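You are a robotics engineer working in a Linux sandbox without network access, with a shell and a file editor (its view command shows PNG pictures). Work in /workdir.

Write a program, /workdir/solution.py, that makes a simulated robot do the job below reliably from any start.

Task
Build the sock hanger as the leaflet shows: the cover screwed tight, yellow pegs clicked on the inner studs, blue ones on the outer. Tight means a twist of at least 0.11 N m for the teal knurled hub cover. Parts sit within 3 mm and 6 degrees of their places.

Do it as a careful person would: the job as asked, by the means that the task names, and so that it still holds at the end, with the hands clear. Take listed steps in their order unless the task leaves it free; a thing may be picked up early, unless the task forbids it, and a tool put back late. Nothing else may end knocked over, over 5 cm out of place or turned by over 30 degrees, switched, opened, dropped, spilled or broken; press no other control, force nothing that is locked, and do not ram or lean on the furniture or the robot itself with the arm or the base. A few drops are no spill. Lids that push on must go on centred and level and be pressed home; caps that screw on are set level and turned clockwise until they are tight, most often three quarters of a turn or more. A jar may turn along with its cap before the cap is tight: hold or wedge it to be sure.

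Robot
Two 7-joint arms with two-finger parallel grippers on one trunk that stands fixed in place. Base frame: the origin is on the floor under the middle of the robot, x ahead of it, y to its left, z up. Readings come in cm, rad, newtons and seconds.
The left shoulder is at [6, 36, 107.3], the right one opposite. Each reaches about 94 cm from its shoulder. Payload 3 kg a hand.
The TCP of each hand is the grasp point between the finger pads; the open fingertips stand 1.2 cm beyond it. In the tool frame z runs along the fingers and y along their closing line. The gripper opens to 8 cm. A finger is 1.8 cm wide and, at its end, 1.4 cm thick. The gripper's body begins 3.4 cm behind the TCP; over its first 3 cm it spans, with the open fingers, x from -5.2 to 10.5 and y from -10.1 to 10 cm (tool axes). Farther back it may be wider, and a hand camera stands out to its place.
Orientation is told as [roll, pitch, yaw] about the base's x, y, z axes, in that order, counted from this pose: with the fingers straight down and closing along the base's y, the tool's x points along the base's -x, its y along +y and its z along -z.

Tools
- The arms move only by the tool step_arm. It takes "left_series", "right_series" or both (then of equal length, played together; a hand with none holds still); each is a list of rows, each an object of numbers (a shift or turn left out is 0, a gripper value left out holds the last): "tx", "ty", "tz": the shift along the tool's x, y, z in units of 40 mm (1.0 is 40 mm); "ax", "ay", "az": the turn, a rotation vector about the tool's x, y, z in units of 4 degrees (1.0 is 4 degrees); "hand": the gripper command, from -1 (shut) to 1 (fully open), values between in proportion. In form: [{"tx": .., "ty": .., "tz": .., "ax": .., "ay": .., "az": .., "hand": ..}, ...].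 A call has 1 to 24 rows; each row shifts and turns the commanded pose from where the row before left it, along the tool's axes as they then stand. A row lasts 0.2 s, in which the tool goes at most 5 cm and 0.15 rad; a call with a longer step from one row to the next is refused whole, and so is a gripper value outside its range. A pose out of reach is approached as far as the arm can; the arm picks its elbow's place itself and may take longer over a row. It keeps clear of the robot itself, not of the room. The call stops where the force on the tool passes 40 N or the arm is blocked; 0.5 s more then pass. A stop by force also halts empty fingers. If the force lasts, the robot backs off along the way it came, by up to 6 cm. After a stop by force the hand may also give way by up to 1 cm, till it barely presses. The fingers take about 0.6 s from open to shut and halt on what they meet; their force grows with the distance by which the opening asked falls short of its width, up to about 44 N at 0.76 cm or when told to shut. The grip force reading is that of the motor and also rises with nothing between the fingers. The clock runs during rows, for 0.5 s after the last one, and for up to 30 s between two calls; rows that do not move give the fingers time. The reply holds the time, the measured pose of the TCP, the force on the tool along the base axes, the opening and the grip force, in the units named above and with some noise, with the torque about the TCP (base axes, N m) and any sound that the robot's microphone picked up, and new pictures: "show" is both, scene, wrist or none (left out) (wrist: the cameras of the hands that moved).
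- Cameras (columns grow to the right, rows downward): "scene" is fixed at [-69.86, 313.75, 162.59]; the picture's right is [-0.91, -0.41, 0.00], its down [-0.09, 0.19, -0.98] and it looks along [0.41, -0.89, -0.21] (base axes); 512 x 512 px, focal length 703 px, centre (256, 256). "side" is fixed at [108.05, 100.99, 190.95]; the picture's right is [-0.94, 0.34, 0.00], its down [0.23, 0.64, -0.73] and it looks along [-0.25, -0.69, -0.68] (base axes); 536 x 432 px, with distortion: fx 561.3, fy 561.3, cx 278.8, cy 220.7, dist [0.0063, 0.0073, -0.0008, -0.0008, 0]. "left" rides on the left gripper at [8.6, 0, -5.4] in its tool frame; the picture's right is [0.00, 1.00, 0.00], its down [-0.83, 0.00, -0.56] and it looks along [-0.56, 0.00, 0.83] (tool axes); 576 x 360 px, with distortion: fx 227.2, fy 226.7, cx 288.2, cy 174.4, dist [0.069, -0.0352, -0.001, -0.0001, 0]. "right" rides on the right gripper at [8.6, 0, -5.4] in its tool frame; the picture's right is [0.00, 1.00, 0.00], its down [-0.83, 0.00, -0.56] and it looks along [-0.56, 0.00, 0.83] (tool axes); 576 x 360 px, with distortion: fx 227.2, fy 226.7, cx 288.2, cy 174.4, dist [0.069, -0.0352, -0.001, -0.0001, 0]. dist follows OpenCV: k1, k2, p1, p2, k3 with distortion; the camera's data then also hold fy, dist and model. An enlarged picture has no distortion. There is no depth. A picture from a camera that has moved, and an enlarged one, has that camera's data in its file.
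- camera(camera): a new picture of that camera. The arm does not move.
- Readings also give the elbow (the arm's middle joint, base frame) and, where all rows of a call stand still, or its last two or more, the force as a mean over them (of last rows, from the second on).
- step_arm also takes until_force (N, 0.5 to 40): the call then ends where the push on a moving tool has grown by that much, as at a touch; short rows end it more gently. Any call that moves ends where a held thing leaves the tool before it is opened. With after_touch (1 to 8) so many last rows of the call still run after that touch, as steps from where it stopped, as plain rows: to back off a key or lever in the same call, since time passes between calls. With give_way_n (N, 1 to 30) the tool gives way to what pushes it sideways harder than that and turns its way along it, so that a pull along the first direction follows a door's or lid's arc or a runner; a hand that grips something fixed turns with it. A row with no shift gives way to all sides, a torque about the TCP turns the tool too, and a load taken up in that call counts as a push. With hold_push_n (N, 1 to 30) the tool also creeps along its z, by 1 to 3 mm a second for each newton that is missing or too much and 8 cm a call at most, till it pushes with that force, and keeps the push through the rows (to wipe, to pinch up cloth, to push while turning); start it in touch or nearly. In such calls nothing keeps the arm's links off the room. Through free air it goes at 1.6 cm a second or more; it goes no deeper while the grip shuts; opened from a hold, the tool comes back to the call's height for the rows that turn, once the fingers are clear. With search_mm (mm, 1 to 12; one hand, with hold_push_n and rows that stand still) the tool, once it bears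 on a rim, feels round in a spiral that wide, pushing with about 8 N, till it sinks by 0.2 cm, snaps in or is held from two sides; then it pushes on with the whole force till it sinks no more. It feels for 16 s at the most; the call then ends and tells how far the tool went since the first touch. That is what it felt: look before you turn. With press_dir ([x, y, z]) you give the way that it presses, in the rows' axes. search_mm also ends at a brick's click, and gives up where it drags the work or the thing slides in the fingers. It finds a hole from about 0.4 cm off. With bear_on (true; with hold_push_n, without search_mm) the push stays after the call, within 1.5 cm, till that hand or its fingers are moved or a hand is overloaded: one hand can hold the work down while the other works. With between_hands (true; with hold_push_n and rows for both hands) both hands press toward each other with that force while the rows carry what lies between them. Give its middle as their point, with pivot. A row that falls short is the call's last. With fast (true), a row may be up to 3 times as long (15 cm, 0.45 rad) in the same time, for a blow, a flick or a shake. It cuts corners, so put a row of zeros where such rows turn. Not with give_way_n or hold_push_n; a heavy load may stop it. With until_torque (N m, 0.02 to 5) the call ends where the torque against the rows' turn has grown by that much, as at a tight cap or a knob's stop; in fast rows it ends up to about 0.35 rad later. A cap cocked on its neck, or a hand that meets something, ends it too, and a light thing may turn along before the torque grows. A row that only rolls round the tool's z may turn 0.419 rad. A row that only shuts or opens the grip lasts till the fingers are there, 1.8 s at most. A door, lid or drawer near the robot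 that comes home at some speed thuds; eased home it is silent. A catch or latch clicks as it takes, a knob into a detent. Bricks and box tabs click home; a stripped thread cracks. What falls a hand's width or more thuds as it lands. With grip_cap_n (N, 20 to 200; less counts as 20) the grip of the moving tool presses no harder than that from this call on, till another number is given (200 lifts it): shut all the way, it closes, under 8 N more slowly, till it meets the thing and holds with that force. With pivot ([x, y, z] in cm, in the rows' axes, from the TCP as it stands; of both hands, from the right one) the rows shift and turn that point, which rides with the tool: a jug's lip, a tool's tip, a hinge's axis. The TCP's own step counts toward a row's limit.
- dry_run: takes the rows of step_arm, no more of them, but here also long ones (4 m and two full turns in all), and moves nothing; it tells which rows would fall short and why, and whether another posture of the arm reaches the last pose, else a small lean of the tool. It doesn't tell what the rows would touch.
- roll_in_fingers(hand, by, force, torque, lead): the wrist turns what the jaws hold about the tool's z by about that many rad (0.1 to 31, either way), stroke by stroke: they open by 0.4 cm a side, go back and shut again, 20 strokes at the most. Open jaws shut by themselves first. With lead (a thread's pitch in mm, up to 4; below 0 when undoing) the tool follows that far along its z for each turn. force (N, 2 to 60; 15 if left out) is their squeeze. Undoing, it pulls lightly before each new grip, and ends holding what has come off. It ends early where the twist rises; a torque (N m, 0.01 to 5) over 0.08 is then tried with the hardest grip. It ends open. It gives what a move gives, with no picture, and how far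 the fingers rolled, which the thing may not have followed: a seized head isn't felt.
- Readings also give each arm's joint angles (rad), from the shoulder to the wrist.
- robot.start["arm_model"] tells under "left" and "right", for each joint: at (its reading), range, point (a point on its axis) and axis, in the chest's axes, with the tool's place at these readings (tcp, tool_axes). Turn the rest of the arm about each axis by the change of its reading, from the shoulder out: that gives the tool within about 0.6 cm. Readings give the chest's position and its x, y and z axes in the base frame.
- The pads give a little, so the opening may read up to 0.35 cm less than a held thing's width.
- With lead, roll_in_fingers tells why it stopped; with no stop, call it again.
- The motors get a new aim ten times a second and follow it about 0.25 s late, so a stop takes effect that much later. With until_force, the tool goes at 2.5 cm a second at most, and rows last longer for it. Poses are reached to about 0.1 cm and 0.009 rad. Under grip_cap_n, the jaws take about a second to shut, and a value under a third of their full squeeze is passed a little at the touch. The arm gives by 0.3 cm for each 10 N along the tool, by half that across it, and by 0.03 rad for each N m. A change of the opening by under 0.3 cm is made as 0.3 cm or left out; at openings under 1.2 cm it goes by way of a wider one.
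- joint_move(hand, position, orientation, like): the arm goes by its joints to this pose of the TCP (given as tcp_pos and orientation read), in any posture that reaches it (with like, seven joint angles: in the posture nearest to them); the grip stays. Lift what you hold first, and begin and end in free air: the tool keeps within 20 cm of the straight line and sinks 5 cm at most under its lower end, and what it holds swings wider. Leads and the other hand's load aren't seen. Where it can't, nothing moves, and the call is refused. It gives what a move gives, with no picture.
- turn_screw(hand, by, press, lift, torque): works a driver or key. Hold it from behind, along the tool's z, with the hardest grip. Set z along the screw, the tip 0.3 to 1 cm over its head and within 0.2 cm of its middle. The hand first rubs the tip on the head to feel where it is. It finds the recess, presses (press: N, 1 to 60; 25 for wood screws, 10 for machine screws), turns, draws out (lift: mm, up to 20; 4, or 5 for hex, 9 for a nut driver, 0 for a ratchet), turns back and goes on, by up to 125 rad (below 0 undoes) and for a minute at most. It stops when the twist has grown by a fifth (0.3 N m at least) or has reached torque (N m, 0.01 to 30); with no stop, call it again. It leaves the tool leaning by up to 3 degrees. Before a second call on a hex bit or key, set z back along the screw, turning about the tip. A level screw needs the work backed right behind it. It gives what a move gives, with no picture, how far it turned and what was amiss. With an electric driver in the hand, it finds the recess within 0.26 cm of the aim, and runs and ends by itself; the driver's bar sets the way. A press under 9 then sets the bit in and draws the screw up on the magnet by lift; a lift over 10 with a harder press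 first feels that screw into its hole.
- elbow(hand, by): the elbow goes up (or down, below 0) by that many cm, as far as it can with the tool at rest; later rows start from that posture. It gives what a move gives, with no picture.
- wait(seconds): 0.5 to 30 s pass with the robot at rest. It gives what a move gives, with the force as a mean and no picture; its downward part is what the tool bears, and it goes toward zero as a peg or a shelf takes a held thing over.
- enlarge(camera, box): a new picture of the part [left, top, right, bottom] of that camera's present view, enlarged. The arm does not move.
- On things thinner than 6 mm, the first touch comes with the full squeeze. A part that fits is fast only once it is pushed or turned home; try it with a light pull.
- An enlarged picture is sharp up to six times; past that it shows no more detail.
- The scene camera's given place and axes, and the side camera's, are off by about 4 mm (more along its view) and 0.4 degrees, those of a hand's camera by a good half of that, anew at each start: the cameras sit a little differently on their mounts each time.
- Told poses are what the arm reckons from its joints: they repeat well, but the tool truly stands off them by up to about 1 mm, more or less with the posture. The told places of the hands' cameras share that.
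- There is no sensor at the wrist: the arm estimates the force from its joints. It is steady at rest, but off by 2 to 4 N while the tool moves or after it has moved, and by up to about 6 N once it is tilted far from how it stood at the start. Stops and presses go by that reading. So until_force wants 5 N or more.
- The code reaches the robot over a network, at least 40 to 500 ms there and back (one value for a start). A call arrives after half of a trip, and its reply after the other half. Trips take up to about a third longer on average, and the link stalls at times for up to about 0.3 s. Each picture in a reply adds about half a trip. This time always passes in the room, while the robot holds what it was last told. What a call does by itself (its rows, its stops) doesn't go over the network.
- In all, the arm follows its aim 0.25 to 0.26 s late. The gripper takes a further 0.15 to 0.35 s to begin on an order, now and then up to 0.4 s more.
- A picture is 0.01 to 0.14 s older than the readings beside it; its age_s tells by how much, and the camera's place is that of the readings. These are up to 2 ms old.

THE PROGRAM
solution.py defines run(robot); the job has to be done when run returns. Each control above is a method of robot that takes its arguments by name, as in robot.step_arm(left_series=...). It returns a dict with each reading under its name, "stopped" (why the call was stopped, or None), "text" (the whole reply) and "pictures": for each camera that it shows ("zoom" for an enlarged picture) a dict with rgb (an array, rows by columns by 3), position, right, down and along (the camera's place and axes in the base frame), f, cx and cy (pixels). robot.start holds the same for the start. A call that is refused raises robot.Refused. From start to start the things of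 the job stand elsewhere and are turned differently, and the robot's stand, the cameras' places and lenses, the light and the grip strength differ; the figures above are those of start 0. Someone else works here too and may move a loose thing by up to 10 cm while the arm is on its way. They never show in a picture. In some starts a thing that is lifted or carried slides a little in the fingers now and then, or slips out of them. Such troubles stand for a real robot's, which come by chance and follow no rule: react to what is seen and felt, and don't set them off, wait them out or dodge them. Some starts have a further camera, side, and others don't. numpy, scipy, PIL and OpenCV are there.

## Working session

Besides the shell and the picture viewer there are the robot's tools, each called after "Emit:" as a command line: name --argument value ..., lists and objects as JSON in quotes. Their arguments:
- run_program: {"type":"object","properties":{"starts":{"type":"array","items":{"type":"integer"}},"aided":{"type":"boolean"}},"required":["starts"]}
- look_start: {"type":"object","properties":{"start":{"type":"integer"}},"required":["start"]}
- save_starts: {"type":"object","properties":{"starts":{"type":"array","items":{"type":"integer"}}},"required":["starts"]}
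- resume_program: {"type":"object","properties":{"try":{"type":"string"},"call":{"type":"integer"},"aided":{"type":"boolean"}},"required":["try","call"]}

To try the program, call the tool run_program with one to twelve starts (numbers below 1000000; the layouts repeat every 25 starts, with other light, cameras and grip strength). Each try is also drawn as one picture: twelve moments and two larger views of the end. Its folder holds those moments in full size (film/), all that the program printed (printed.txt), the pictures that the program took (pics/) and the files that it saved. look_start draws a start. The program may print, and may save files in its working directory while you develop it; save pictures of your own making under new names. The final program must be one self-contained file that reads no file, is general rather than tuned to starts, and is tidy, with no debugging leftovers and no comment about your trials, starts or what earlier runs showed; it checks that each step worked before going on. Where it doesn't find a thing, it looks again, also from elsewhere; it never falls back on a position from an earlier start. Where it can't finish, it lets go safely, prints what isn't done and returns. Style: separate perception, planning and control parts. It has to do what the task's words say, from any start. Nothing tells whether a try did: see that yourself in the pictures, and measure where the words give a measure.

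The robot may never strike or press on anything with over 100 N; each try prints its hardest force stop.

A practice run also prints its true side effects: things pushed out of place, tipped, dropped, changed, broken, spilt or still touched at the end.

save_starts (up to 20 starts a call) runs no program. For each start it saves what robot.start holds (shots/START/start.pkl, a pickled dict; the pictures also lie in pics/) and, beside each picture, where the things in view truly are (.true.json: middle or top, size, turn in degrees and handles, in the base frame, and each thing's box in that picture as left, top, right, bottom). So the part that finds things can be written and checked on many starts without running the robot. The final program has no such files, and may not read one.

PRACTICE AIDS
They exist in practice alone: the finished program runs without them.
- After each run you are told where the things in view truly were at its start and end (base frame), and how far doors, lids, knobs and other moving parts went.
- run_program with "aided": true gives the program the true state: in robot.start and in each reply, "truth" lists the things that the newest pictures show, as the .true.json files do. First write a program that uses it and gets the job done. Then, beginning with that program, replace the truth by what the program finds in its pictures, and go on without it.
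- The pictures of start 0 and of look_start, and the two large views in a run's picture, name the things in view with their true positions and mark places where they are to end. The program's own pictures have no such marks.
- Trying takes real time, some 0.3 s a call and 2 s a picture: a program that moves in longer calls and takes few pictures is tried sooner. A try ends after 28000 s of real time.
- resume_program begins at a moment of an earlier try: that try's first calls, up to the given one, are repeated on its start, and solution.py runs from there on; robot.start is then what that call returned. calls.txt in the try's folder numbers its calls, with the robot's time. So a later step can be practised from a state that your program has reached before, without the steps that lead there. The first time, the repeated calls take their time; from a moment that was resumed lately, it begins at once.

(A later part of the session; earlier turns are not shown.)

```bash
cd /workdir && cat src/60_job.py
```

```text
# ============================================================================
# The job
# ============================================================================


class Assembly(Handler):
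    """The steps of the leaflet, each checked before the next one begins."""

    # So many steps, and so many mishaps among them, may pass without a further part being fitted.
    PATIENCE, MOST_SETBACKS = 45, 15
    # Where to aim beside the seen place of a pin or stud, one try after the other.
    MISSES = ((0, 0, 0), (0, 0, 0), (0.15, 0, 0), (-0.15, 0, 0), (0, 0.15, 0), (0, -0.15, 0))
    # Strokes on the cover, as (angle, press, twist at which to stop). Long ones run it down till it is just short of
    # its seat and the firm one tightens it. The proving one must then drag the hub round on the table, which under
    # that press takes about twice the twist that is asked for.
    LONG, FIRM, PROVING = (5.1, 12.0, 0.7), (1.2, 24.0, 0.24), (0.3, 18.0, 0.7)
    RUN_DOWN = 2 * math.pi * THREAD_TURNS - 0.5
    SKEW_LIMIT, LEAN_LIMIT = math.radians(1.5), math.radians(2.3)

    def __init__(self, robot):
        super().__init__(robot)
        self.informed = self.sited = self.tight = self.inspected = False
        self.turned, self.anchor, self.idle = 0.0, None, 0
        self.remedies = [self.shove, self.make_room]

    def advance(self):
        """Does the next thing that is to be done."""
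        bench = self.bench
        uncalibrated = [hand for hand in self.rig.hands if not hand.calibrated]
        if not self.informed:
            self.recover()
        elif uncalibrated:
            self.calibrate(uncalibrated[-1])
            self.informed = len(uncalibrated) > 1
        elif bench.hunches:
            self.examine(bench.hunches[0])
        elif not any(map(self.set_aside, bench.strays())):
            self.build()

    def build(self):
        """Does the next bit of the leaflet."""
        bench = self.bench
        colours = list(filter(bench.vacant, STUDS))
        if not self.sited or not self.workable():
            self.site_hub()
        elif bench.vacant("arm"):
            self.fit_arm()
        elif bench.vacant("cover"):
            self.fit_cover()
        elif self.turned < self.RUN_DOWN:
            self.run_down()
        elif not self.tight:
            self.tighten()
        elif colours:
            self.fit_peg(colours[0])
        else:
            self.inspect()

    def work(self):
        """Goes on till the hanger is built or nothing helps any more."""
        most = 0
        while self.undone() and self.idle < self.PATIENCE and self.setbacks < self.MOST_SETBACKS:
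            try:
                self.advance()
            except (Mishap, ValueError, cv2.error) as mishap:
                print(f"Looking the table over again: {mishap}.")
                self.informed, self.setbacks = False, self.setbacks + 1
                for hand in self.rig.hands:
                    hand.misgivings[hand.last_grip] += 1.5
            done, self.idle = len(self.bench.filled) + self.tight, self.idle + 1
            if done > most:
                most, self.idle, self.setbacks = done, 0, 0
                for hand in self.rig.hands:
                    hand.misgivings.clear()

    def recover(self):
        """Frees the hands and finds out how everything lies."""
        for hand in self.rig.hands:
            if hand.load:
                self.unload(hand)
        self.take_stock()
        self.informed = True

    def finish(self):
        """Lets go of anything that is still held and takes the hands away."""
        for hand in sorted(self.rig.hands, key=lambda hand: abs(hand.position[1]), reverse=True):
            with contextlib.suppress(Mishap):
                if hand.load:
                    self.set_down(hand)
                self.park(hand)

    def undone(self):
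        names = {"arm": "arms", "cover": "cover", "yellow": "yellow pegs", "blue": "blue pegs"}
        counts = {name: len(self.bench.vacant(kind)) for kind, name in names.items()}
        items = [f"{name} ({count} not fitted)" for name, count in counts.items() if count]
        return items + ["tightening the cover"] * (not self.tight) + ["the last check"] * (not self.inspected)

    # Getting at parts

    def take_part(self, kind):
        """Takes the loose part that is easiest to fit; returns the plan, or None if none can go straight home."""
        bench, hand = self.bench, self.fitter(kind)
        if not bench.supply(kind):
            raise Mishap(f"no {kind} part is to be seen")
        return self.take(lambda: cheapest(plan_fitting(bench, hand, thing) for thing in bench.supply(kind)))

    def fetch(self, things):
        """Lays one of these things at a better place, or else frees one, trying the remedies by turns."""
        if any(map(self.set_aside, things)):
            return
        self.remedies.reverse()
        if not any(remedy(thing) for remedy in self.remedies for thing in things):
            raise Mishap("a part cannot be taken where it lies")

    def make_room(self, thing, depth=2):
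        """Moves what keeps the hands from a part, or else what is in the way of that; tells whether there was a way."""
        bench = self.bench
        others = hindrances(bench, self.rig.hands, thing)
        loose = [other for other in others if other is not bench.hub]
        if any(map(self.set_aside, loose)) or depth and any(self.make_room(other, depth - 1) for other in loose):
            return True
        if bench.hub not in others or not self.carry_hanger(plan_shelters(bench, thing)):
            return False
        self.sited = False
        if thing in bench.loose:
            self.set_aside(thing)
        return True

    def check_seat(self, thing, view):
        """The pose of a part as the picture shows it, which has to be sitting in its place."""
        sighting = SEATED[thing.kind]
        fit = sighting.fit(thing.shape, thing.pose, view, np.eye(4), self.bench.blockers(thing))
        distance, angle = gap(thing.pose, fit.pose)
        if fit.support < sighting.least or max(distance / 3, angle) > (0.25 if thing.kind in STUDS else 0.1):
            raise Mishap(f"the {thing.kind} part does not sit in its place")
        return fit.pose

    # Step 1: the hub

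    def workable(self):
        """Whether the hands can do the rest of the work with the hub where it is."""
        bench, left, right = self.bench, self.rig.left.reach, self.rig.right.reach
        return site_cost(bench, left, right, bench.hub.pose, standing_room(bench)) < math.inf

    def site_hub(self):
        """Puts the hub where both hands can work on it."""
        bench = self.bench
        site = plan_site(bench, self.rig.left.reach, self.rig.right.reach)
        if site is None:
            raise Mishap("there is no room for the hanger")
        bench.site, things = site, obstacles(bench, site)
        self.sited = not things and self.carry_hanger([(site, 0.0, None)])
        if not self.sited:
            self.fetch(things or bench.crowd())

    # Step 2: the arms

    def fit_arm(self):
        bench, hub = self.bench, self.bench.hub
        plan = self.take_part("arm")
        if plan is None:
            self.fetch(bench.crowd() or sorted(bench.supply("arm"), key=lambda arm: arm.middle[0]))
            return
        hand, spoke = plan.hand, plan.spoke
        self.travel(hand, hand.tool_for(shifted(bench.seat("arm", spoke), z=1.35)))
        for miss in self.MISSES:
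            self.locate(hub, hand.close_up(hub.corners, 0), self.locate_load(hand))
            if inverse(hand.load.held)[0, 3] < HUB_RADIUS - PIN_CIRCLE + FINGER_HALF + 0.05:
                raise Mishap("the arm is held too near its hole")
            if self.drop_on_pin(hand, bench.seat("arm", spoke) @ frame(miss)):
                break
        else:
            raise Mishap("the arm does not go onto its pin")
        self.let_go(hand, 4)
        arm = Thing("arm", bench.seat("arm", spoke))
        view = hand.close_up(np.vstack([hub.corners, arm.corners]), 0)
        self.locate(hub, view, placed([arm]))
        self.check_seat(Thing("arm", bench.seat("arm", spoke)), view)
        bench.filled.add(("arm", spoke))

    def drop_on_pin(self, hand, seat):
        """Lowers the held arm onto its pin; if it stays on top, lifts it again and says so."""
        hand.settle(shifted(seat, z=1.1))
        start = hand.load_pose[2, 3] - seat[2, 3]
        hand.nudge(z=0.55 - start, step=1)
        self.check_grip(hand)
        if hand.load_pose[2, 3] - seat[2, 3] > 0.76:
            hand.nudge(z=0.8, step=1)
            return False
        hand.nudge(z=-0.52, step=0.3)
        return True

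    # Step 3: the cover

    def wound_back(self, hand, height, angle):
        """The tool's pose over the hub, with the wrist wound back for a clockwise turn by that angle."""
        point = self.bench.hub.pose[:3, 3] + (height + KNOB_HOLD) * UP
        return tool_pose(point, hand.reach.middle_yaw(point) + max(angle / 2, 1.5))

    def fit_cover(self):
        bench, hub = self.bench, self.bench.hub
        plan = self.take_part("cover")
        if plan is None:
            self.fetch(bench.supply("cover"))
            return
        hand = plan.hand
        tool = self.wound_back(hand, 5.3, self.LONG[0])
        self.travel(hand, shifted(tool, *(5 * heading(tool_angles(tool)[0]))))
        self.locate(hub, hand.close_up(hub.corners, 0), self.locate_load(hand))
        top = flat_frame(*hub.pose[:3, 3] + (POST_TOP + 0.3) * UP, yaw_of(hand.load_pose))
        hand.move(hand.tool_for(shifted(top, z=1)))
        hand.settle(top)
        hand.nudge(z=THREAD_START - 0.15 - (hand.load_pose[2, 3] - hub.pose[2, 3]), step=0.4)
        self.check_grip(hand)
        if hand.load_pose[2, 3] - hub.pose[2, 3] > THREAD_START + 0.35:
            hand.nudge(z=2)
            raise Mishap("the cover does not go onto the post")
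        bench.filled.add(("cover", 0))
        self.turned, self.tight = 0.0, False
        self.run_down()

    def turn_cover(self, *strokes):
        """Turns the cover in one grip while pressing down, which holds the hub fast on the table."""
        hand = self.fitter("cover")
        if not hand.load:
            self.travel(hand, self.wound_back(hand, THREAD_START + 2.2, strokes[0][0]), knob_grip(0).opening)
            cover = self.locate_cover(hand.close_up(self.bench.hub.corners, 0.5))
            self.close_on(hand, cover, knob_grip(tool_angles(hand.pose)[0]))
            # Were the hub left to creep, the loose arms would trail behind it.
            hand.nudge(*np.clip(self.anchor - cover.pose[:2, 3], -0.3, 0.3))
        for stroke in strokes:
            hand.screw(*stroke)
        self.check_grip(hand)
        self.let_go(hand, 1.2)

    def run_down(self):
        if not self.turned:
            self.anchor = self.bench.hub.pose[:2, 3]
        angle = min(self.LONG[0], self.RUN_DOWN + 0.01 - self.turned)
        self.turn_cover((angle, *self.LONG[1:]))
        self.turned += angle

    def tighten(self):
        """Turns the cover on; it is tight once the hub is seen to have turned along."""
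        bench = self.bench
        if bench.crowd():
            self.fetch(bench.crowd())
            return
        self.overview()
        for _ in range(16):
            before = yaw_of(bench.hub.pose)
            self.turn_cover(self.FIRM, self.PROVING)
            self.overview()
            self.tight = wrap(before - yaw_of(bench.hub.pose)) > self.PROVING[0] / 2
            if self.tight:
                return
        raise Mishap("the cover does not get tight")

    # Steps 4 and 5: the pegs

    def fit_peg(self, colour):
        bench, hand = self.bench, self.fitter(colour)
        plan = self.take_part(colour)
        if plan is None:
            pose = plan_turn(bench, hand, colour)
            if pose is None or not self.carry_hanger([(pose, 0.0, None)]):
                self.fetch(bench.crowd() or bench.supply(colour))
            return
        arm = Thing("arm", bench.seat("arm", plan.spoke))
        on_arm, under_arm = inverse(arm.pose) @ plan.goal, inverse(arm.pose) @ bench.hub.pose
        self.travel(hand, hand.tool_for(shifted(plan.goal, z=2.2)))
        for miss in self.MISSES:
            around = apply(arm.pose @ on_arm, box(-3.5, 3.5, -1, 1, -ARM_SIDE, 0))
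            self.locate(arm, hand.close_up(around), self.locate_load(hand))
            bench.hub.pose = arm.pose @ under_arm
            if self.snap_on(hand, arm.pose @ on_arm @ frame(miss)):
                break
        else:
            raise Mishap("the peg does not click onto its stud")
        self.let_go(hand)
        self.set_upright(plan, Thing(colour, arm.pose @ on_arm))

    def set_upright(self, plan, peg):
        """Checks a peg that has clicked; if it leans on its stud, takes it again and rights it."""
        hand = plan.hand
        for _ in range(3):
            seen = self.check_seat(peg, hand.close_up(peg.corners, 1.0))
            self.bench.filled.add((peg.kind, plan.spoke))
            if seen[2, 2] > math.cos(self.LEAN_LIMIT):
                return
            self.close_on(hand, Thing(peg.kind, seen), plan.grip)
            hand.move(hand.tool_for(flat_frame(*seen[:3, 3], yaw_of(seen))), step=0.5)
            self.let_go(hand)

    def snap_on(self, hand, seat):
        """Presses the held peg onto its stud till it clicks; if it does not, lifts it again and says so."""
        hand.settle(shifted(seat, z=1.2))
        aim = hand.load_pose[2, 3] - seat[2, 3]
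        for depth in np.arange(-0.35, -1.4, -0.15):
            hand.nudge(z=depth - aim, step=0.25)
            aim, clicked = depth, self.rig.heard("snap")
            if clicked or hand.push > 26:
                break
        hand.nudge(z=hand.load_pose[2, 3] - seat[2, 3] - aim)
        self.check_grip(hand)
        if not clicked:
            hand.move(hand.tool_for(shifted(seat, z=2.2)), step=1)
        return clicked

    # The last check

    def inspect(self):
        """Looks the hanger over: arms that lie askew are straightened, what is out of place counts as not fitted."""
        bench = self.bench
        self.overview()
        spokes = bench.askew(self.SKEW_LIMIT * (1 if self.idle < 15 else 1.7))
        plan = cheapest(plan_straightening(bench, self.rig.hands, spoke) for spoke in spokes)
        if plan:
            self.straighten(plan)
        elif not spokes:
            self.take_stock()
            self.inspected = not any(map(bench.vacant, FIT_GRIPS))
        elif not self.carry_hanger(plan_sideways(bench, spokes)):
            raise Mishap("the hanger cannot be turned")

    def straighten(self, plan):
        """Guides an arm to the middle of its channel by its outer peg while the other hand holds the hub."""
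        hand, peg, grip = plan.hand, plan.thing, plan.grip
        helper = next(other for other in self.rig.hands if other is not hand)
        with self.hub_held(helper, yaw_of(peg.pose)):
            self.travel(hand, shifted(grip.at_start(peg), z=self.HOVER), grip.opening)
            seen = self.check_seat(peg, hand.close_up(peg.corners, 1.0))
            place = seen[:3, 3] - self.bench.skews[plan.spoke] * STUDS["blue"] * peg.pose[:3, 1]
            tool = grip.at_goal(frame(place, peg.pose[:3, :3]))
            if hand.move(shifted(tool, z=self.HOVER), tool, step=1.5, until_force=11):
                hand.open(0)
                hand.open(grip.opening)
            hand.move(shifted(hand.pose, z=self.HOVER), step=2)


def run(robot):
    job = Assembly(robot)
    try:
        job.work()
    finally:
        job.finish()
        print(f"Not done: {', '.join(job.undone())}." if job.undone() else "The sock hanger is built.")
```

```bash
cd /workdir && cat src/42_bench.py && cat dev/t26.py && cat dev/mk.sh && cat dev/dbg.py
```

```text
class Bench:
    """What is known to be on the table, and which places of the hanger are filled.

    `loose` parts have known poses; `hunches` have been glimpsed, but how they lie is yet to be found out;
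    `doubts` are places where a close look did not bear out what had been seen from above.
    """

    def __init__(self):
        self.table = self.top = self.backdrop = self.hub = self.board = self.site = None
        self.loose, self.hunches, self.doubts = [], [], []
        self.filled = set()
        self.skews = [0.0] * SPOKES

    def seat(self, kind, spoke=0):
        return self.hub.pose @ seat_frame(kind, spoke, self.skews[spoke])

    def vacant(self, kind):
        return [k for k in range(1 if kind == "cover" else SPOKES) if (kind, k) not in self.filled]

    def supply(self, kind):
        return [thing for thing in self.loose if thing.kind == kind]

    def missing(self, kind):
        return len(self.vacant(kind)) - len(self.supply(kind))

    def astray(self, thing):
        """Whether an arm or a peg lies so that it cannot be fitted straight away."""
        highest = self.table + 0.25 + (BOARD_TOP if thing.kind in STUDS else 0)
        return thing.kind != "cover" and (not thing.upright or thing.pose[2, 3] > highest)

    def strays(self):
        return sorted(filter(self.astray, self.loose), key=lambda thing: -thing.middle[2])

    def crowd(self):
        """The loose things that the hanger would meet if it turned."""
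        return [thing for thing in self.loose if thing.distance_to(self.hub.middle) < STAR_RADIUS + 1]

    def askew(self, limit):
        return [spoke for spoke, skew in enumerate(self.skews) if abs(skew) > limit]

    def fitted(self):
        return [Thing(kind, self.seat(kind, spoke)) for kind, spoke in sorted(self.filled)]

    def hanger(self):
        return [self.hub] + self.fitted()

    def others(self, without=None):
        """Everything but the hanger."""
        return [thing for thing in self.loose + self.hunches + [self.board] if thing not in (None, without)]

    def things(self, without=None):
        """Everything, less one loose thing or, given the hub, less the hanger."""
        return self.others(without) + ([] if without is self.hub else self.hanger())

    def blockers(self, target):
        """The things that may hide a part of the target."""
        things = self.hanger() + self.loose
        return placed(thing for thing in things if 0.6 < math.dist(thing.middle, target.middle) < 16)

    def forget(self, thing):
        if thing in self.loose:
            self.loose.remove(thing)

    def doubt(self, thing):
        """Marks a loose part that may have moved as yet to be examined."""
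        self.forget(thing)
        self.hunches.append(thing)

    def admit(self, thing):
        """Takes in a part that has been examined: as fitted if it sits in a vacant place, else as loose."""
        height = (thing.pose[2, 3] if thing.upright else thing.corners[:, 2].min()) - self.table
        if thing.upright:
            thing.pose = flat_frame(*thing.pose[:3, 3], yaw_of(thing.pose))
        if height < 0.2:
            thing.pose = shifted(thing.pose, z=-height)
        for spoke in self.vacant(thing.kind):
            if self.sits(thing, spoke):
                self.filled.add((thing.kind, spoke))
                return
        self.loose.append(thing)

    def sits(self, thing, spoke):
        """Whether a part is in its place on this spoke; the cover may stand higher on its thread, a peg may lean."""
        off = inverse(self.seat(thing.kind, spoke)) @ thing.pose
        level = thing.upright or thing.kind in STUDS and thing.pose[2, 2] > 0.98
        aligned = thing.kind != "arm" or abs(yaw_of(off)) < 0.1
        home = abs(off[2, 3]) < (0.85 if thing.kind == "cover" else 0.3)
        return level and aligned and home and math.hypot(*off[:2, 3]) < 0.6

    def read(self, survey, untouched):
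        """Takes over what a survey shows, and tells whether that is all; `untouched` parts are taken to lie flat."""
        pose = survey.hub()
        if pose is None:
            return False
        kept = [thing for thing in self.loose if not untouched and survey.showing(thing) > 0.68]
        self.top, self.backdrop, self.loose, self.hunches = survey.top, survey.backdrop, [], []
        self.read_hub(survey, pose)
        self.read_board(survey)
        self.loose += [thing for thing in kept
                       if all(math.dist(thing.middle, peg.middle) > 2 for peg in self.supply(thing.kind))]
        self.filled -= {(kind, spoke) for kind, spoke in self.filled if (kind != "arm" or self.vacant("cover"))
                        and survey.showing(Thing(kind, self.seat(kind, spoke))) < 0.3}
        spared = [thing.outline for thing in self.things() if thing.kind == "arm"]
        flat = [Thing("arm", pose) for pose in survey.bars(self.missing("arm"), spared)]
        if self.missing("cover"):
            flat.append(Thing("cover", survey.cover(self.hub.pose)))
        (self.loose if untouched else self.hunches).extend(flat)
        for colour in filter(self.missing, STUDS):
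            patches = survey.patches(colour, self.missing(colour) + 1, self.things())
            self.hunches += [Thing(colour, pose) for pose in patches]
        glimpsed = collections.Counter(thing.kind for thing in self.hunches)
        return all(glimpsed[kind] >= self.missing(kind) for kind in ("arm", *STUDS))

    def read_hub(self, survey, pose):
        self.hub = Thing("hub", pose)
        views = survey.nearest_views(self.hub.middle, 4)
        if self.table is None:
            self.site = pose = fit_pose(HUB, pose, views, (1, 1, 1, 0, 0, 0.02), (0.6, 0.45) + STAGES).pose
            self.table = survey.table = pose[2, 3]
        self.hub.pose = fit_pose(HUB_OUTLINE, pose, [view.tints() for view in views], (1, 1, 0, 0, 0, 0.1),
                                 (0.45,) + STAGES, placed(self.fitted())).pose

    def read_board(self, survey):
        pose = survey.board()
        self.board = None if pose is None else Thing("board", pose)
        if self.board:
            pegs = filter(None, (survey.standing_peg(pose @ frame(pin)) for pin in BOARD_PINS))
            self.loose += [peg for peg in pegs if all(math.dist(peg.middle, place) > 2 for place in self.doubts)]

    def read_cover(self, view):
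        """The cover on its post, from a close picture; the hub is put under it. None if it is not there."""
        pegs = placed(thing for thing in self.fitted() if thing.kind in STUDS)
        start = shifted(frame(self.hub.pose[:3, 3]), z=(ARM_SIDE + THREAD_START) / 2)
        start = search_pose(COVER, start, [view], (0.9, 0.9, 0.3, 0, 0, 0), 0.15, pegs)
        fit = fit_pose(COVER, start, [view], (0.3, 0.3, 0.4, 0.005, 0.005, 0), blockers=pegs)
        if fit.support < 0.5:
            return None
        self.hub.pose = flat_frame(*fit.pose[:2, 3], self.hub.pose[2, 3], yaw_of(self.hub.pose))
        return Thing("cover", frame(fit.pose[:3, 3]))

    def read_hanger(self, view):
        """Finds the hub's turn by its hook, and the skews of its arms; tells whether the picture shows them all."""
        self.hub.pose, share = find_hook(view, self.hub.pose)
        supports = [share]
        for spoke in range(SPOKES):
            arm = Thing("arm", self.hub.pose @ spoke_frame(spoke))
            start = search_pose(ARM, arm.pose, [view], (0, 0, 0, 0, 0, 0.08), 0.2, self.blockers(arm), lever=ARM_END)
            fit = fit_pose(ARM, start, [view], (0.04, 0.04, 0, 0, 0, 0.05), blockers=self.blockers(arm))
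            self.skews[spoke] = wrap(yaw_of(fit.pose) - yaw_of(arm.pose))
            supports.append(fit.support)
        return min(supports) > 0.4


"""final true errors of all parts, from truth.jsonl"""
import sys,json,math,numpy as np
def wrap(a,p): return (a+p/2)%p-p/2
for d in sys.argv[1:]:
    L=[json.loads(l) for l in open(d+'/truth.jsonl')]
    seen={}
    for l in L[-4:]:
        for t in l['truth']:
            if 'hanger' in t['name'] or 'cover' in t['name']: seen[(t['name'],round(t['centre'][0]/2),round(t['centre'][1]/2))]=t
    T=list(seen.values()); hub=[t for t in T if 'hanger hub' in t['name']][0]; c=np.array([t for t in T if 'cover' in t['name']][0]['centre'][:2])
    out={}
    for t in T:
        k='arm' if ' arm' in t['name'] else 'yellow' if 'yellow' in t['name'] else 'blue' if 'blue' in t['name'] else None
        if not k: continue
        v=np.array(t['centre'][:2])-c; a=math.degrees(math.atan2(v[1],v[0])); da=wrap(a-hub['yaw'],60)
        out.setdefault(k,[]).append((round(a-da),round(wrap(t['yaw']-hub['yaw'],60),1),round(math.radians(da)*np.linalg.norm(v)*10,1)))
    print(d)
    for k,v in out.items(): print('  %6s'%k,' '.join('%4d:%+.1f°/%+.1fmm'%x for x in sorted(v)))
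#!/bin/bash
# mk.sh experiment.py : build solution.py from src + dbg + experiment
cd /workdir; cat src/*.py dev/dbg.py "$@" > solution.py; python3 -m py_compile solution.py

# ---- dev logging ----
import time as _time, traceback as _tb
np.set_printoptions(precision=2,suppress=True,linewidth=200)
def xyyaw(p): return np.array([*p[:3,3],np.degrees(yaw_of(p))])
def tw(p): return np.concatenate([p[:3,3],np.degrees(rotvec(p[:3,:3]))])
_KNOWN=('t:','left_','right_','chest','left joints','right joints')
def extra(r): return ' | '.join(l for l in r['text'].split('\n') if not l.startswith(_KNOWN+('stops so far',)))
_log=open('log.txt','w'); _print=print; _S={'n':0,'t':0,'rig':None}
def log(*a): _print(*a,file=_log,flush=True)
def print(*a): log('!!',_S['n'],_S['t'],*a)
_names={id(HUB):'hub',id(ARM):'arm',id(COVER):'cover',id(PEG):'peg',id(HUB_OUTLINE):'outline',id(BOARD):'board'}
def dump(view,items,tag='',blockers=()):
    sc=1.5
    im=cv2.resize(view.rgb[...,::-1],None,fx=sc,fy=sc,interpolation=cv2.INTER_CUBIC)
    for sh,pose in items:
        p=sh.trace(view,pose,blockers,spacing=5)[2]
        for u in view.project(apply(pose,p)):
            cv2.circle(im,tuple(((u+0.5)*sc*8-4).round().astype(int)),7,(0,0,255),-1,cv2.LINE_AA,3)
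    cv2.imwrite('ov%04d_%s.jpg'%(_S['n'],tag),im)
_call=Rig.call
def _logged_call(self,name,**a):
    r=_call(self,name,**a); _S['n']+=1; _S['t']=r.get('t'); _S['rig']=self
    if name not in ('camera','enlarge'):
        for h in self.hands:
            if f'{h.side}_series' in a or a.get('hand')==h.side:
                log(f"    {_S['n']} t={r['t']} {h.side[0]}{len(a.get(h.side+'_series',[]))} p={h.position} a={np.array(tool_angles(h.pose))} F={np.array(h.read('force'))} Mz={h.read('moment')[2]} w={h.width} j={np.array(h.read('joint angles')).round(1)}",extra(r))
    return r
Rig.call=_logged_call
_sfit=Sighting.fit
def _logged_fit(self,shape,pose,view,basis,blockers=()):
    f=_sfit(self,shape,pose,view,basis,blockers); held=self is HELD
    log(f"  FIT {_S['n']} {'held' if held else 'rest'} {_names[id(shape)]} s={f.support:.2f} n={f.count} at={xyyaw(f.pose)} d={tw(inverse(pose@basis)@f.pose@basis)}")
    if f.support<0.72 or (held and (shape is not PEG or gap(pose,f.pose)[0]>0.2)): dump(view,[(shape,f.pose)],_names[id(shape)],blockers)
    return f
Sighting.fit=_logged_fit
def _wrap(cls,name,after=None):
    f=getattr(cls,name)
    def g(self,*a,**k):
        log(f"> {name} {_S['n']} t={_S['t']}",*[x if isinstance(x,(str,int,float,tuple)) else getattr(x,'side',getattr(x,'kind','')) for x in a])
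        r=f(self,*a,**k)
        if after: after(self,r,*a)
        return r
    setattr(cls,name,g)
def desc(t):
    return f"{t.kind[0]}{np.array([*t.middle[:2],math.degrees(yaw_of(t.pose))]).round(1)}"+('' if t.upright else f"(z{t.middle[2]:.1f} up{t.pose[2,:3].round(2)})")
def _stock(self,r,*a):
    b=self.bench; log('  STOCK table',round(b.table,2),'hub',xyyaw(b.hub.pose),'board',b.board and xyyaw(b.board.pose),'edge',b.top[:,0].min().round(1),'backdrop',MAP_POINTS[b.backdrop>0][:,0].min() if b.backdrop.any() else None,'filled',len(b.filled))
    log('    loose',' '.join(map(desc,b.loose))); log('    hunches',' '.join(map(desc,b.hunches)))
_wrap(Handler,'take_stock',_stock)
_wrap(Handler,'calibrate',lambda s,r,h:log('  MOUNT',h.side,(h.mount*[1,1,1,100,100,100]).round(3).tolist(),'bias',h.bias,'hub',xyyaw(s.bench.hub.pose)))
_wrap(Handler,'take',lambda s,r,*a:log('  TOOK',r.thing.kind,r.hand.side,'spoke',r.spoke,'grip',np.array([*r.grip.pose[:3,3],*tool_angles(r.grip.pose),r.grip.width]),'tool',np.array(tool_angles(r.hand.pose)),'goal',xyyaw(r.goal),'up',r.goal[2,2].round(2),'cost',round(r.cost,2)) if r else log('  NOPLAN'))
for _n in ('set_aside','put_down','examine','unload','set_down','carry_hanger','shove'): _wrap(Handler,_n)
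for _n in ('site_hub','fit_arm','fit_cover','tighten','straighten','fit_peg','set_upright','inspect','recover','finish','fetch','make_room'): _wrap(Assembly,_n)
_wrap(Assembly,'turn_cover')
_cs=Assembly.check_seat
def _logged_seat(self,thing,view):
    try: p=_cs(self,thing,view)
    except Mishap: dump(view,[(thing.shape,thing.pose)],'seat'); raise
    log(f"  SEAT {_S['n']} {thing.kind}",tw(inverse(thing.pose)@p)); return p
Assembly.check_seat=_logged_seat
_fp=fit_pose; _last=[]
def fit_pose(*a,**k):
    f=_fp(*a,**k); _last.append(f); del _last[:-8]; return f
_rc=Bench.read_cover
def _logged_cover(self,view):
    c=_rc(self,view); f=_last[-1]; log(f"  COVER {_S['n']} s={f.support:.2f}",f.pose[:3,3],'h',round(f.pose[2,3]-self.hub.pose[2,3],3))
    if f.support<0.65: dump(view,[(COVER,f.pose)],'cover')
    return c
Bench.read_cover=_logged_cover
_fh=find_hook
def find_hook(view,hub):
    r=_fh(view,hub); log('  HOOK',round(float(r[1]),2)); return r
_rh=Bench.read_hanger
def _logged_hanger(self,view):
    r=_rh(self,view); log(f"  HANGER {_S['n']} hub",xyyaw(self.hub.pose),'skews',np.degrees(self.skews).round(1),'s',np.array([f.support for f in _last[-6:]]))
    if not r or not _S.get('hanger'): _S['hanger']=1; dump(view,[(HUB_OUTLINE,self.hub.pose)]+placed(self.fitted()),'hanger')
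    return r
Bench.read_hanger=_logged_hanger
_sf=Scan.fit
def _logged_scan(self):
    f=_sf(self); t=Thing(self.hunch.kind,f.pose); log(f"  SCAN {_S['n']} s={f.support:.2f} n={f.count}",desc(self.hunch),'->',desc(t),'low',round(t.corners[:,2].min()-self.table,2))
    for k,v in enumerate(self.views): dump(v,[(t.shape,t.pose)],f'scan{k}',self.blockers)
    import pickle
    with open(f"scan{_S['n']:04d}.pkl",'wb') as o:
        pickle.dump(dict(hunch=(self.hunch.kind,self.hunch.pose),known=[(k.kind,k.pose) for k in self.known],table=self.table,n=_S['n'],
                         views=[dict(rgb=cv2.imencode('.png',v.rgb)[1].tobytes(),pose=v.pose.tolist(),f=float(v.focal[0]),c=(v.centre+0.5).tolist(),tool=v.tool.tolist()) for v in self.views]),o)
    return f
Scan.fit=_logged_scan
def _pack(v):
    return dict(rgb=cv2.imencode('.png',v.rgb)[1].tobytes(),pose=v.pose.tolist(),f=v.focal.tolist(),c=(v.centre+0.5).tolist(),dist=None if v.dist is None else v.dist.tolist(),tool=v.tool.tolist())
def _state(b):
    L=lambda ts:[(t.kind,t.pose.tolist()) for t in ts]
    return dict(table=b.table,hub=b.hub and b.hub.pose.tolist(),board=b.board and b.board.pose.tolist(),site=None if b.site is None else b.site.tolist(),loose=L(b.loose),hunches=L(b.hunches),filled=sorted(b.filled),skews=list(b.skews),doubts=[list(d) for d in b.doubts],
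                top=None if b.top is None else b.top.tolist(),backdrop=None if b.backdrop is None else cv2.imencode('.png',np.uint8(b.backdrop*8))[1].tobytes())
def _save(name,d):
    import pickle
    with open(f"{name}{_S['n']:04d}.pkl",'wb') as o: pickle.dump(d,o)
_read=Bench.read
def _logged_read(self,survey,untouched):
    _save('survey',dict(views=[_pack(v) for v in survey.views],bench=_state(self),untouched=untouched))
    r=_read(self,survey,untouched); log('  READ',len(survey.views),r); return r
Bench.read=_logged_read
_fetch=Assembly.fetch
def _logged_fetch(self,things):
    _save('bench',_state(self.bench)); return _fetch(self,things)
Assembly.fetch=_logged_fetch
_run=run
def run(robot):
    try: _run(robot)
    except Exception: log(_tb.format_exc()); raise
def truth_line(tr):
    hub=[t for t in tr if 'hanger hub' in t['name']]
    if not hub: return ''
    h=hub[0]; out=[]
    for t in tr:
        if 'arm' in t['name'] and 'hanger' in t['name'] and math.dist(t['centre'][:2],h['centre'][:2])<15:
            out.append((round((t['yaw']-h['yaw']-60)%360),(t['yaw']-h['yaw']+30)%60-30))
    return f"hub {h['centre']} {h['yaw']} arms "+' '.join(f'{a}:{b:+.1f}' for a,b in sorted(out))
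_call2=Rig.call
def _truth_call(self,name,**a):
    r=_call2(self,name,**a)
    if name in ('camera','enlarge') and r.get('truth'):
        import json
        with open('truth.jsonl','a') as f: f.write(json.dumps({'n':_S['n'],'truth':r['truth']})+'\n')
        s=truth_line(r['truth'])
        if s: log('  TRUTH',_S['n'],s)
    return r
Rig.call=_truth_call
```

```bash
cd /workdir && cat src/25_parts.py && ls runs | tail -30
```

```text
# Dimensions of the parts. Each part's origin is at its underside: the hub's and the cover's on
# their axis (the hub's x along the spoke that lies 30 degrees clockwise of the hook), an arm's
# under its hole with x along it, a peg's in its socket with x across its wide side.
SPOKES = 6
HUB_RADIUS, PIN_CIRCLE, PIN_TOP, POST_TOP = 4.97, 3.1, 1.27, 2.8
HOOK_LINE = apply(flat_frame(0, 0, 0.415, math.pi / 6), [(4.9, 0, 0), (8.29, 0, 0)] + [
    (11.2 + 2.38 * math.cos(a), 2.38 * math.sin(a), 0) for a in np.linspace(-2.26, 1.47, 8)])
HOOK_POINTS = np.vstack([np.linspace(a, b, 2 + int(2 * math.dist(a, b)))[1:] for a, b in zip(HOOK_LINE, HOOK_LINE[1:])])
ARM_ROOT, ARM_MIDDLE, ARM_END, ARM_SIDE = -0.9, 5.9, 12.7, 1.4
STUDS = {"yellow": 5.7, "blue": 11.5}
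COVER_RADIUS, COVER_TOP, THREAD_START, THREAD_TURNS = 4.19, 2.1, 2.0, 3
PEG_TOP = 6.4
BOARD_HALF, BOARD_TOP = (9.97, 7.97), 0.8
BOARD_PINS = [np.array([x, y, BOARD_TOP]) for x in (-7.5, -2.5, 2.5, 7.5) for y in (-5.5, 0.0, 5.5)]
STAR_RADIUS = PIN_CIRCLE + ARM_END


def spoke_frame(index):
    """The place of an arm in the hub's frame."""
    return flat_frame(0, 0, 0, index * 2 * math.pi / SPOKES) @ frame((PIN_CIRCLE, 0, 0))


def seat_frame(kind, spoke, skew=0.0):
    """The place of a part in the hub's frame; `skew` is how far its arm is turned in its channel."""
    if kind == "cover":
        return frame((0, 0, ARM_SIDE))
    arm = spoke_frame(spoke) @ flat_frame(0, 0, 0, skew)
    return arm @ frame((STUDS[kind], 0, ARM_SIDE)) if kind in STUDS else arm


def disc_pieces():
    wedge = [(x, y, z) for x, y in ((1.72, 0), (4.585, 1.745), (4.945, 0), (4.585, -1.745)) for z in (0.1, 0.89)]
    return [lathe([(HUB_RADIUS, 0), (HUB_RADIUS, 0.34)], sides=32)] + [
        apply(flat_frame(0, 0, 0, (k + 0.5) * math.pi / 3), wedge) for k in range(SPOKES)]


def post_pieces():
    pin = lathe([(0.36, 0.1), (0.36, 1.19), (0.28, PIN_TOP)], sides=16)
    post = lathe([(0.4, 0.5), (0.4, POST_TOP - 0.11), (0.3, POST_TOP - 0.02)], sides=16)
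    return [lathe([(1.19, 0.1), (1.19, 1.26)], sides=24), post] + [apply(spoke_frame(k), pin) for k in range(SPOKES)]


def hook_pieces():
    return [rod(a, b, 0.36) for a, b in zip(HOOK_LINE, HOOK_LINE[1:])]


def arm_pieces():
    pieces = [box(ARM_ROOT, 2.11, -0.7, 0.7, 0.4, ARM_SIDE), box(2.11, ARM_END - 0.03, -0.68, 0.68, 0.08, 1.35)]
    return pieces + [lathe([(0.3, 1.0), (0.3, 2.21), (0.22, 2.29)], (x, 0), 16) for x in STUDS.values()]


def cover_pieces():
    return [lathe([(COVER_RADIUS, 0), (COVER_RADIUS, 0.27)], sides=40),
            lathe([(1.59, 0.1), (1.59, COVER_TOP - 0.17), (1.45, COVER_TOP - 0.04)], sides=32)]


def peg_pieces():
    jaw = [[(0.74, 1.44), (1.045, 1.44), (0.72, 3.53), (0.257, 3.53)],
           [(0.257, 3.53), (0.72, 3.53), (0.785, 4.9), (0.76, 5.0), (0.305, 5.0), (0.02, 4.55)],
           [(0.305, 5.0), (0.76, 5.0), (0.39, PEG_TOP - 0.02), (0.02, 6.08), (0.02, 5.43)]]
    spring = lathe([(0.41, -0.645), (0.41, 0.645)])[:, [0, 2, 1]] + (0, 0, 3.61)
    socket = lathe([(0.65, 0), (0.65, 1.21), (0.24, 1.4)], sides=24)
    stem = lathe([(0.24, 1.39), (0.24, 3.3)], sides=12)
    return [socket, stem, spring] + [slab(outline, 0.59) * (side, 1, 1) for outline in jaw for side in (1, -1)]


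HUB = Shape(disc_pieces() + post_pieces(), bulk=hook_pieces())
HUB_OUTLINE = Shape(disc_pieces() + hook_pieces())
ARM = Shape(arm_pieces(), marks=[ring(0.4, ARM_SIDE)])
COVER = Shape(cover_pieces())
PEG = Shape(peg_pieces())
BOARD = Shape([box(-BOARD_HALF[0], BOARD_HALF[0], -BOARD_HALF[1], BOARD_HALF[1], 0, BOARD_TOP)],
              bulk=[lathe([(0.25, 0), (0.25, 0.8)], sides=8) + pin for pin in BOARD_PINS])
SHAPES = {"hub": HUB, "arm": ARM, "cover": COVER, "yellow": PEG, "blue": PEG, "board": BOARD}
COLOURS = {"hub": "teal", "arm": "pale", "cover": "teal", "yellow": "yellow", "blue": "blue", "board": "wood"}

# The spine of a long part: a frame at its middle with x along it and z up when it lies flat, and its half length.
ARM_SPINE = frame((ARM_MIDDLE, 0, 0.73))
PEG_SPINE = frame((0, 0, PEG_TOP / 2), np.array([[0, 1, 0], [0, 0, 1], [1, 0, 0]]))
SPINES = {"arm": (ARM_SPINE, ARM_END - ARM_MIDDLE), **dict.fromkeys(STUDS, (PEG_SPINE, PEG_TOP / 2))}


class Thing:
    """A part at a place."""

    def __init__(self, kind, pose):
        self.kind, self.shape, self.pose = kind, SHAPES[kind], pose

    @property
    def corners(self):
        return apply(self.pose, self.shape.corners)

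    @property
    def outline(self):
        return hull_of(apply(self.pose, np.vstack(self.shape.pieces)))

    @property
    def middle(self):
        return apply(self.pose, (self.shape.corners.min(0) + self.shape.corners.max(0)) / 2)

    @property
    def upright(self):
        return self.pose[2, 2] > 0.997

    @property
    def squared(self):
        """The pose that it takes between level jaws, which roll a lying arm or peg onto its nearest face."""
        if self.upright or self.kind not in SPINES or self.kind in STUDS and abs(self.pose[2, 2]) > 0.7:
            return self.pose
        own = SPINES[self.kind][0]
        spine = self.pose @ own
        return spine @ roll_frame(-wrap(math.atan2(spine[2, 1], spine[2, 2]), math.pi / 2)) @ inverse(own)

    def distance_to(self, point):
        return -depth_in(self.outline, point)


def placed(things):
    return [(thing.shape, thing.pose) for thing in things]


def footprint(things):
    return np.vstack([apply(thing.pose, thing.shape.cloud) for thing in things])


# The gripper, in its tool frame.
FINGERTIP, FINGER_HALF, FINGER_THICKNESS = 1.2, 0.9, 1.4
CAMERA_HOUSING = box(2.3, 10.5, -2.2, 2.2, -9, -4.1)
WRIST = lathe([(5.2, -22), (5.2, -10)])


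def gripper_pieces(opening):
    pieces = [box(-2.3, 2.3, -10.2, 10.2, -10, -3.4), box(-5.2, -2.3, -1.8, 1.8, -8, -3.6)]
    for side in (1, -1):
        inner = opening / 2
        pad = box(-FINGER_HALF, FINGER_HALF, inner, inner + FINGER_THICKNESS, -0.6, FINGERTIP)
        stem = np.vstack([box(-0.95, 0.95, inner + 0.6, inner + 1.45, -0.7, -0.6),
                          box(-1.1, 1.1, inner + 1.0, inner + 2.65, -3.4, -2.2)])
        pieces += [pad * (1, side, 1), stem * (1, side, 1)]
    return pieces


@functools.lru_cache(maxsize=None)
def gripper_cloud(opening):
    return np.vstack([cloud(gripper_pieces(opening) + [CAMERA_HOUSING], 0.7), cloud([WRIST], 1.0)])


027_start425
027_start426
027_start427
027_start429
027_start432
027_start433
027_start434
027_start435
028_start500
028_start501
028_start502
028_start503
028_start504
028_start505
028_start506
028_start507
028_start508
028_start509
028_start510
028_start511
029_start600
029_start603
029_start604
029_start605
029_start608
029_start609
029_start611
029_start614
029_start621
029_start624
```

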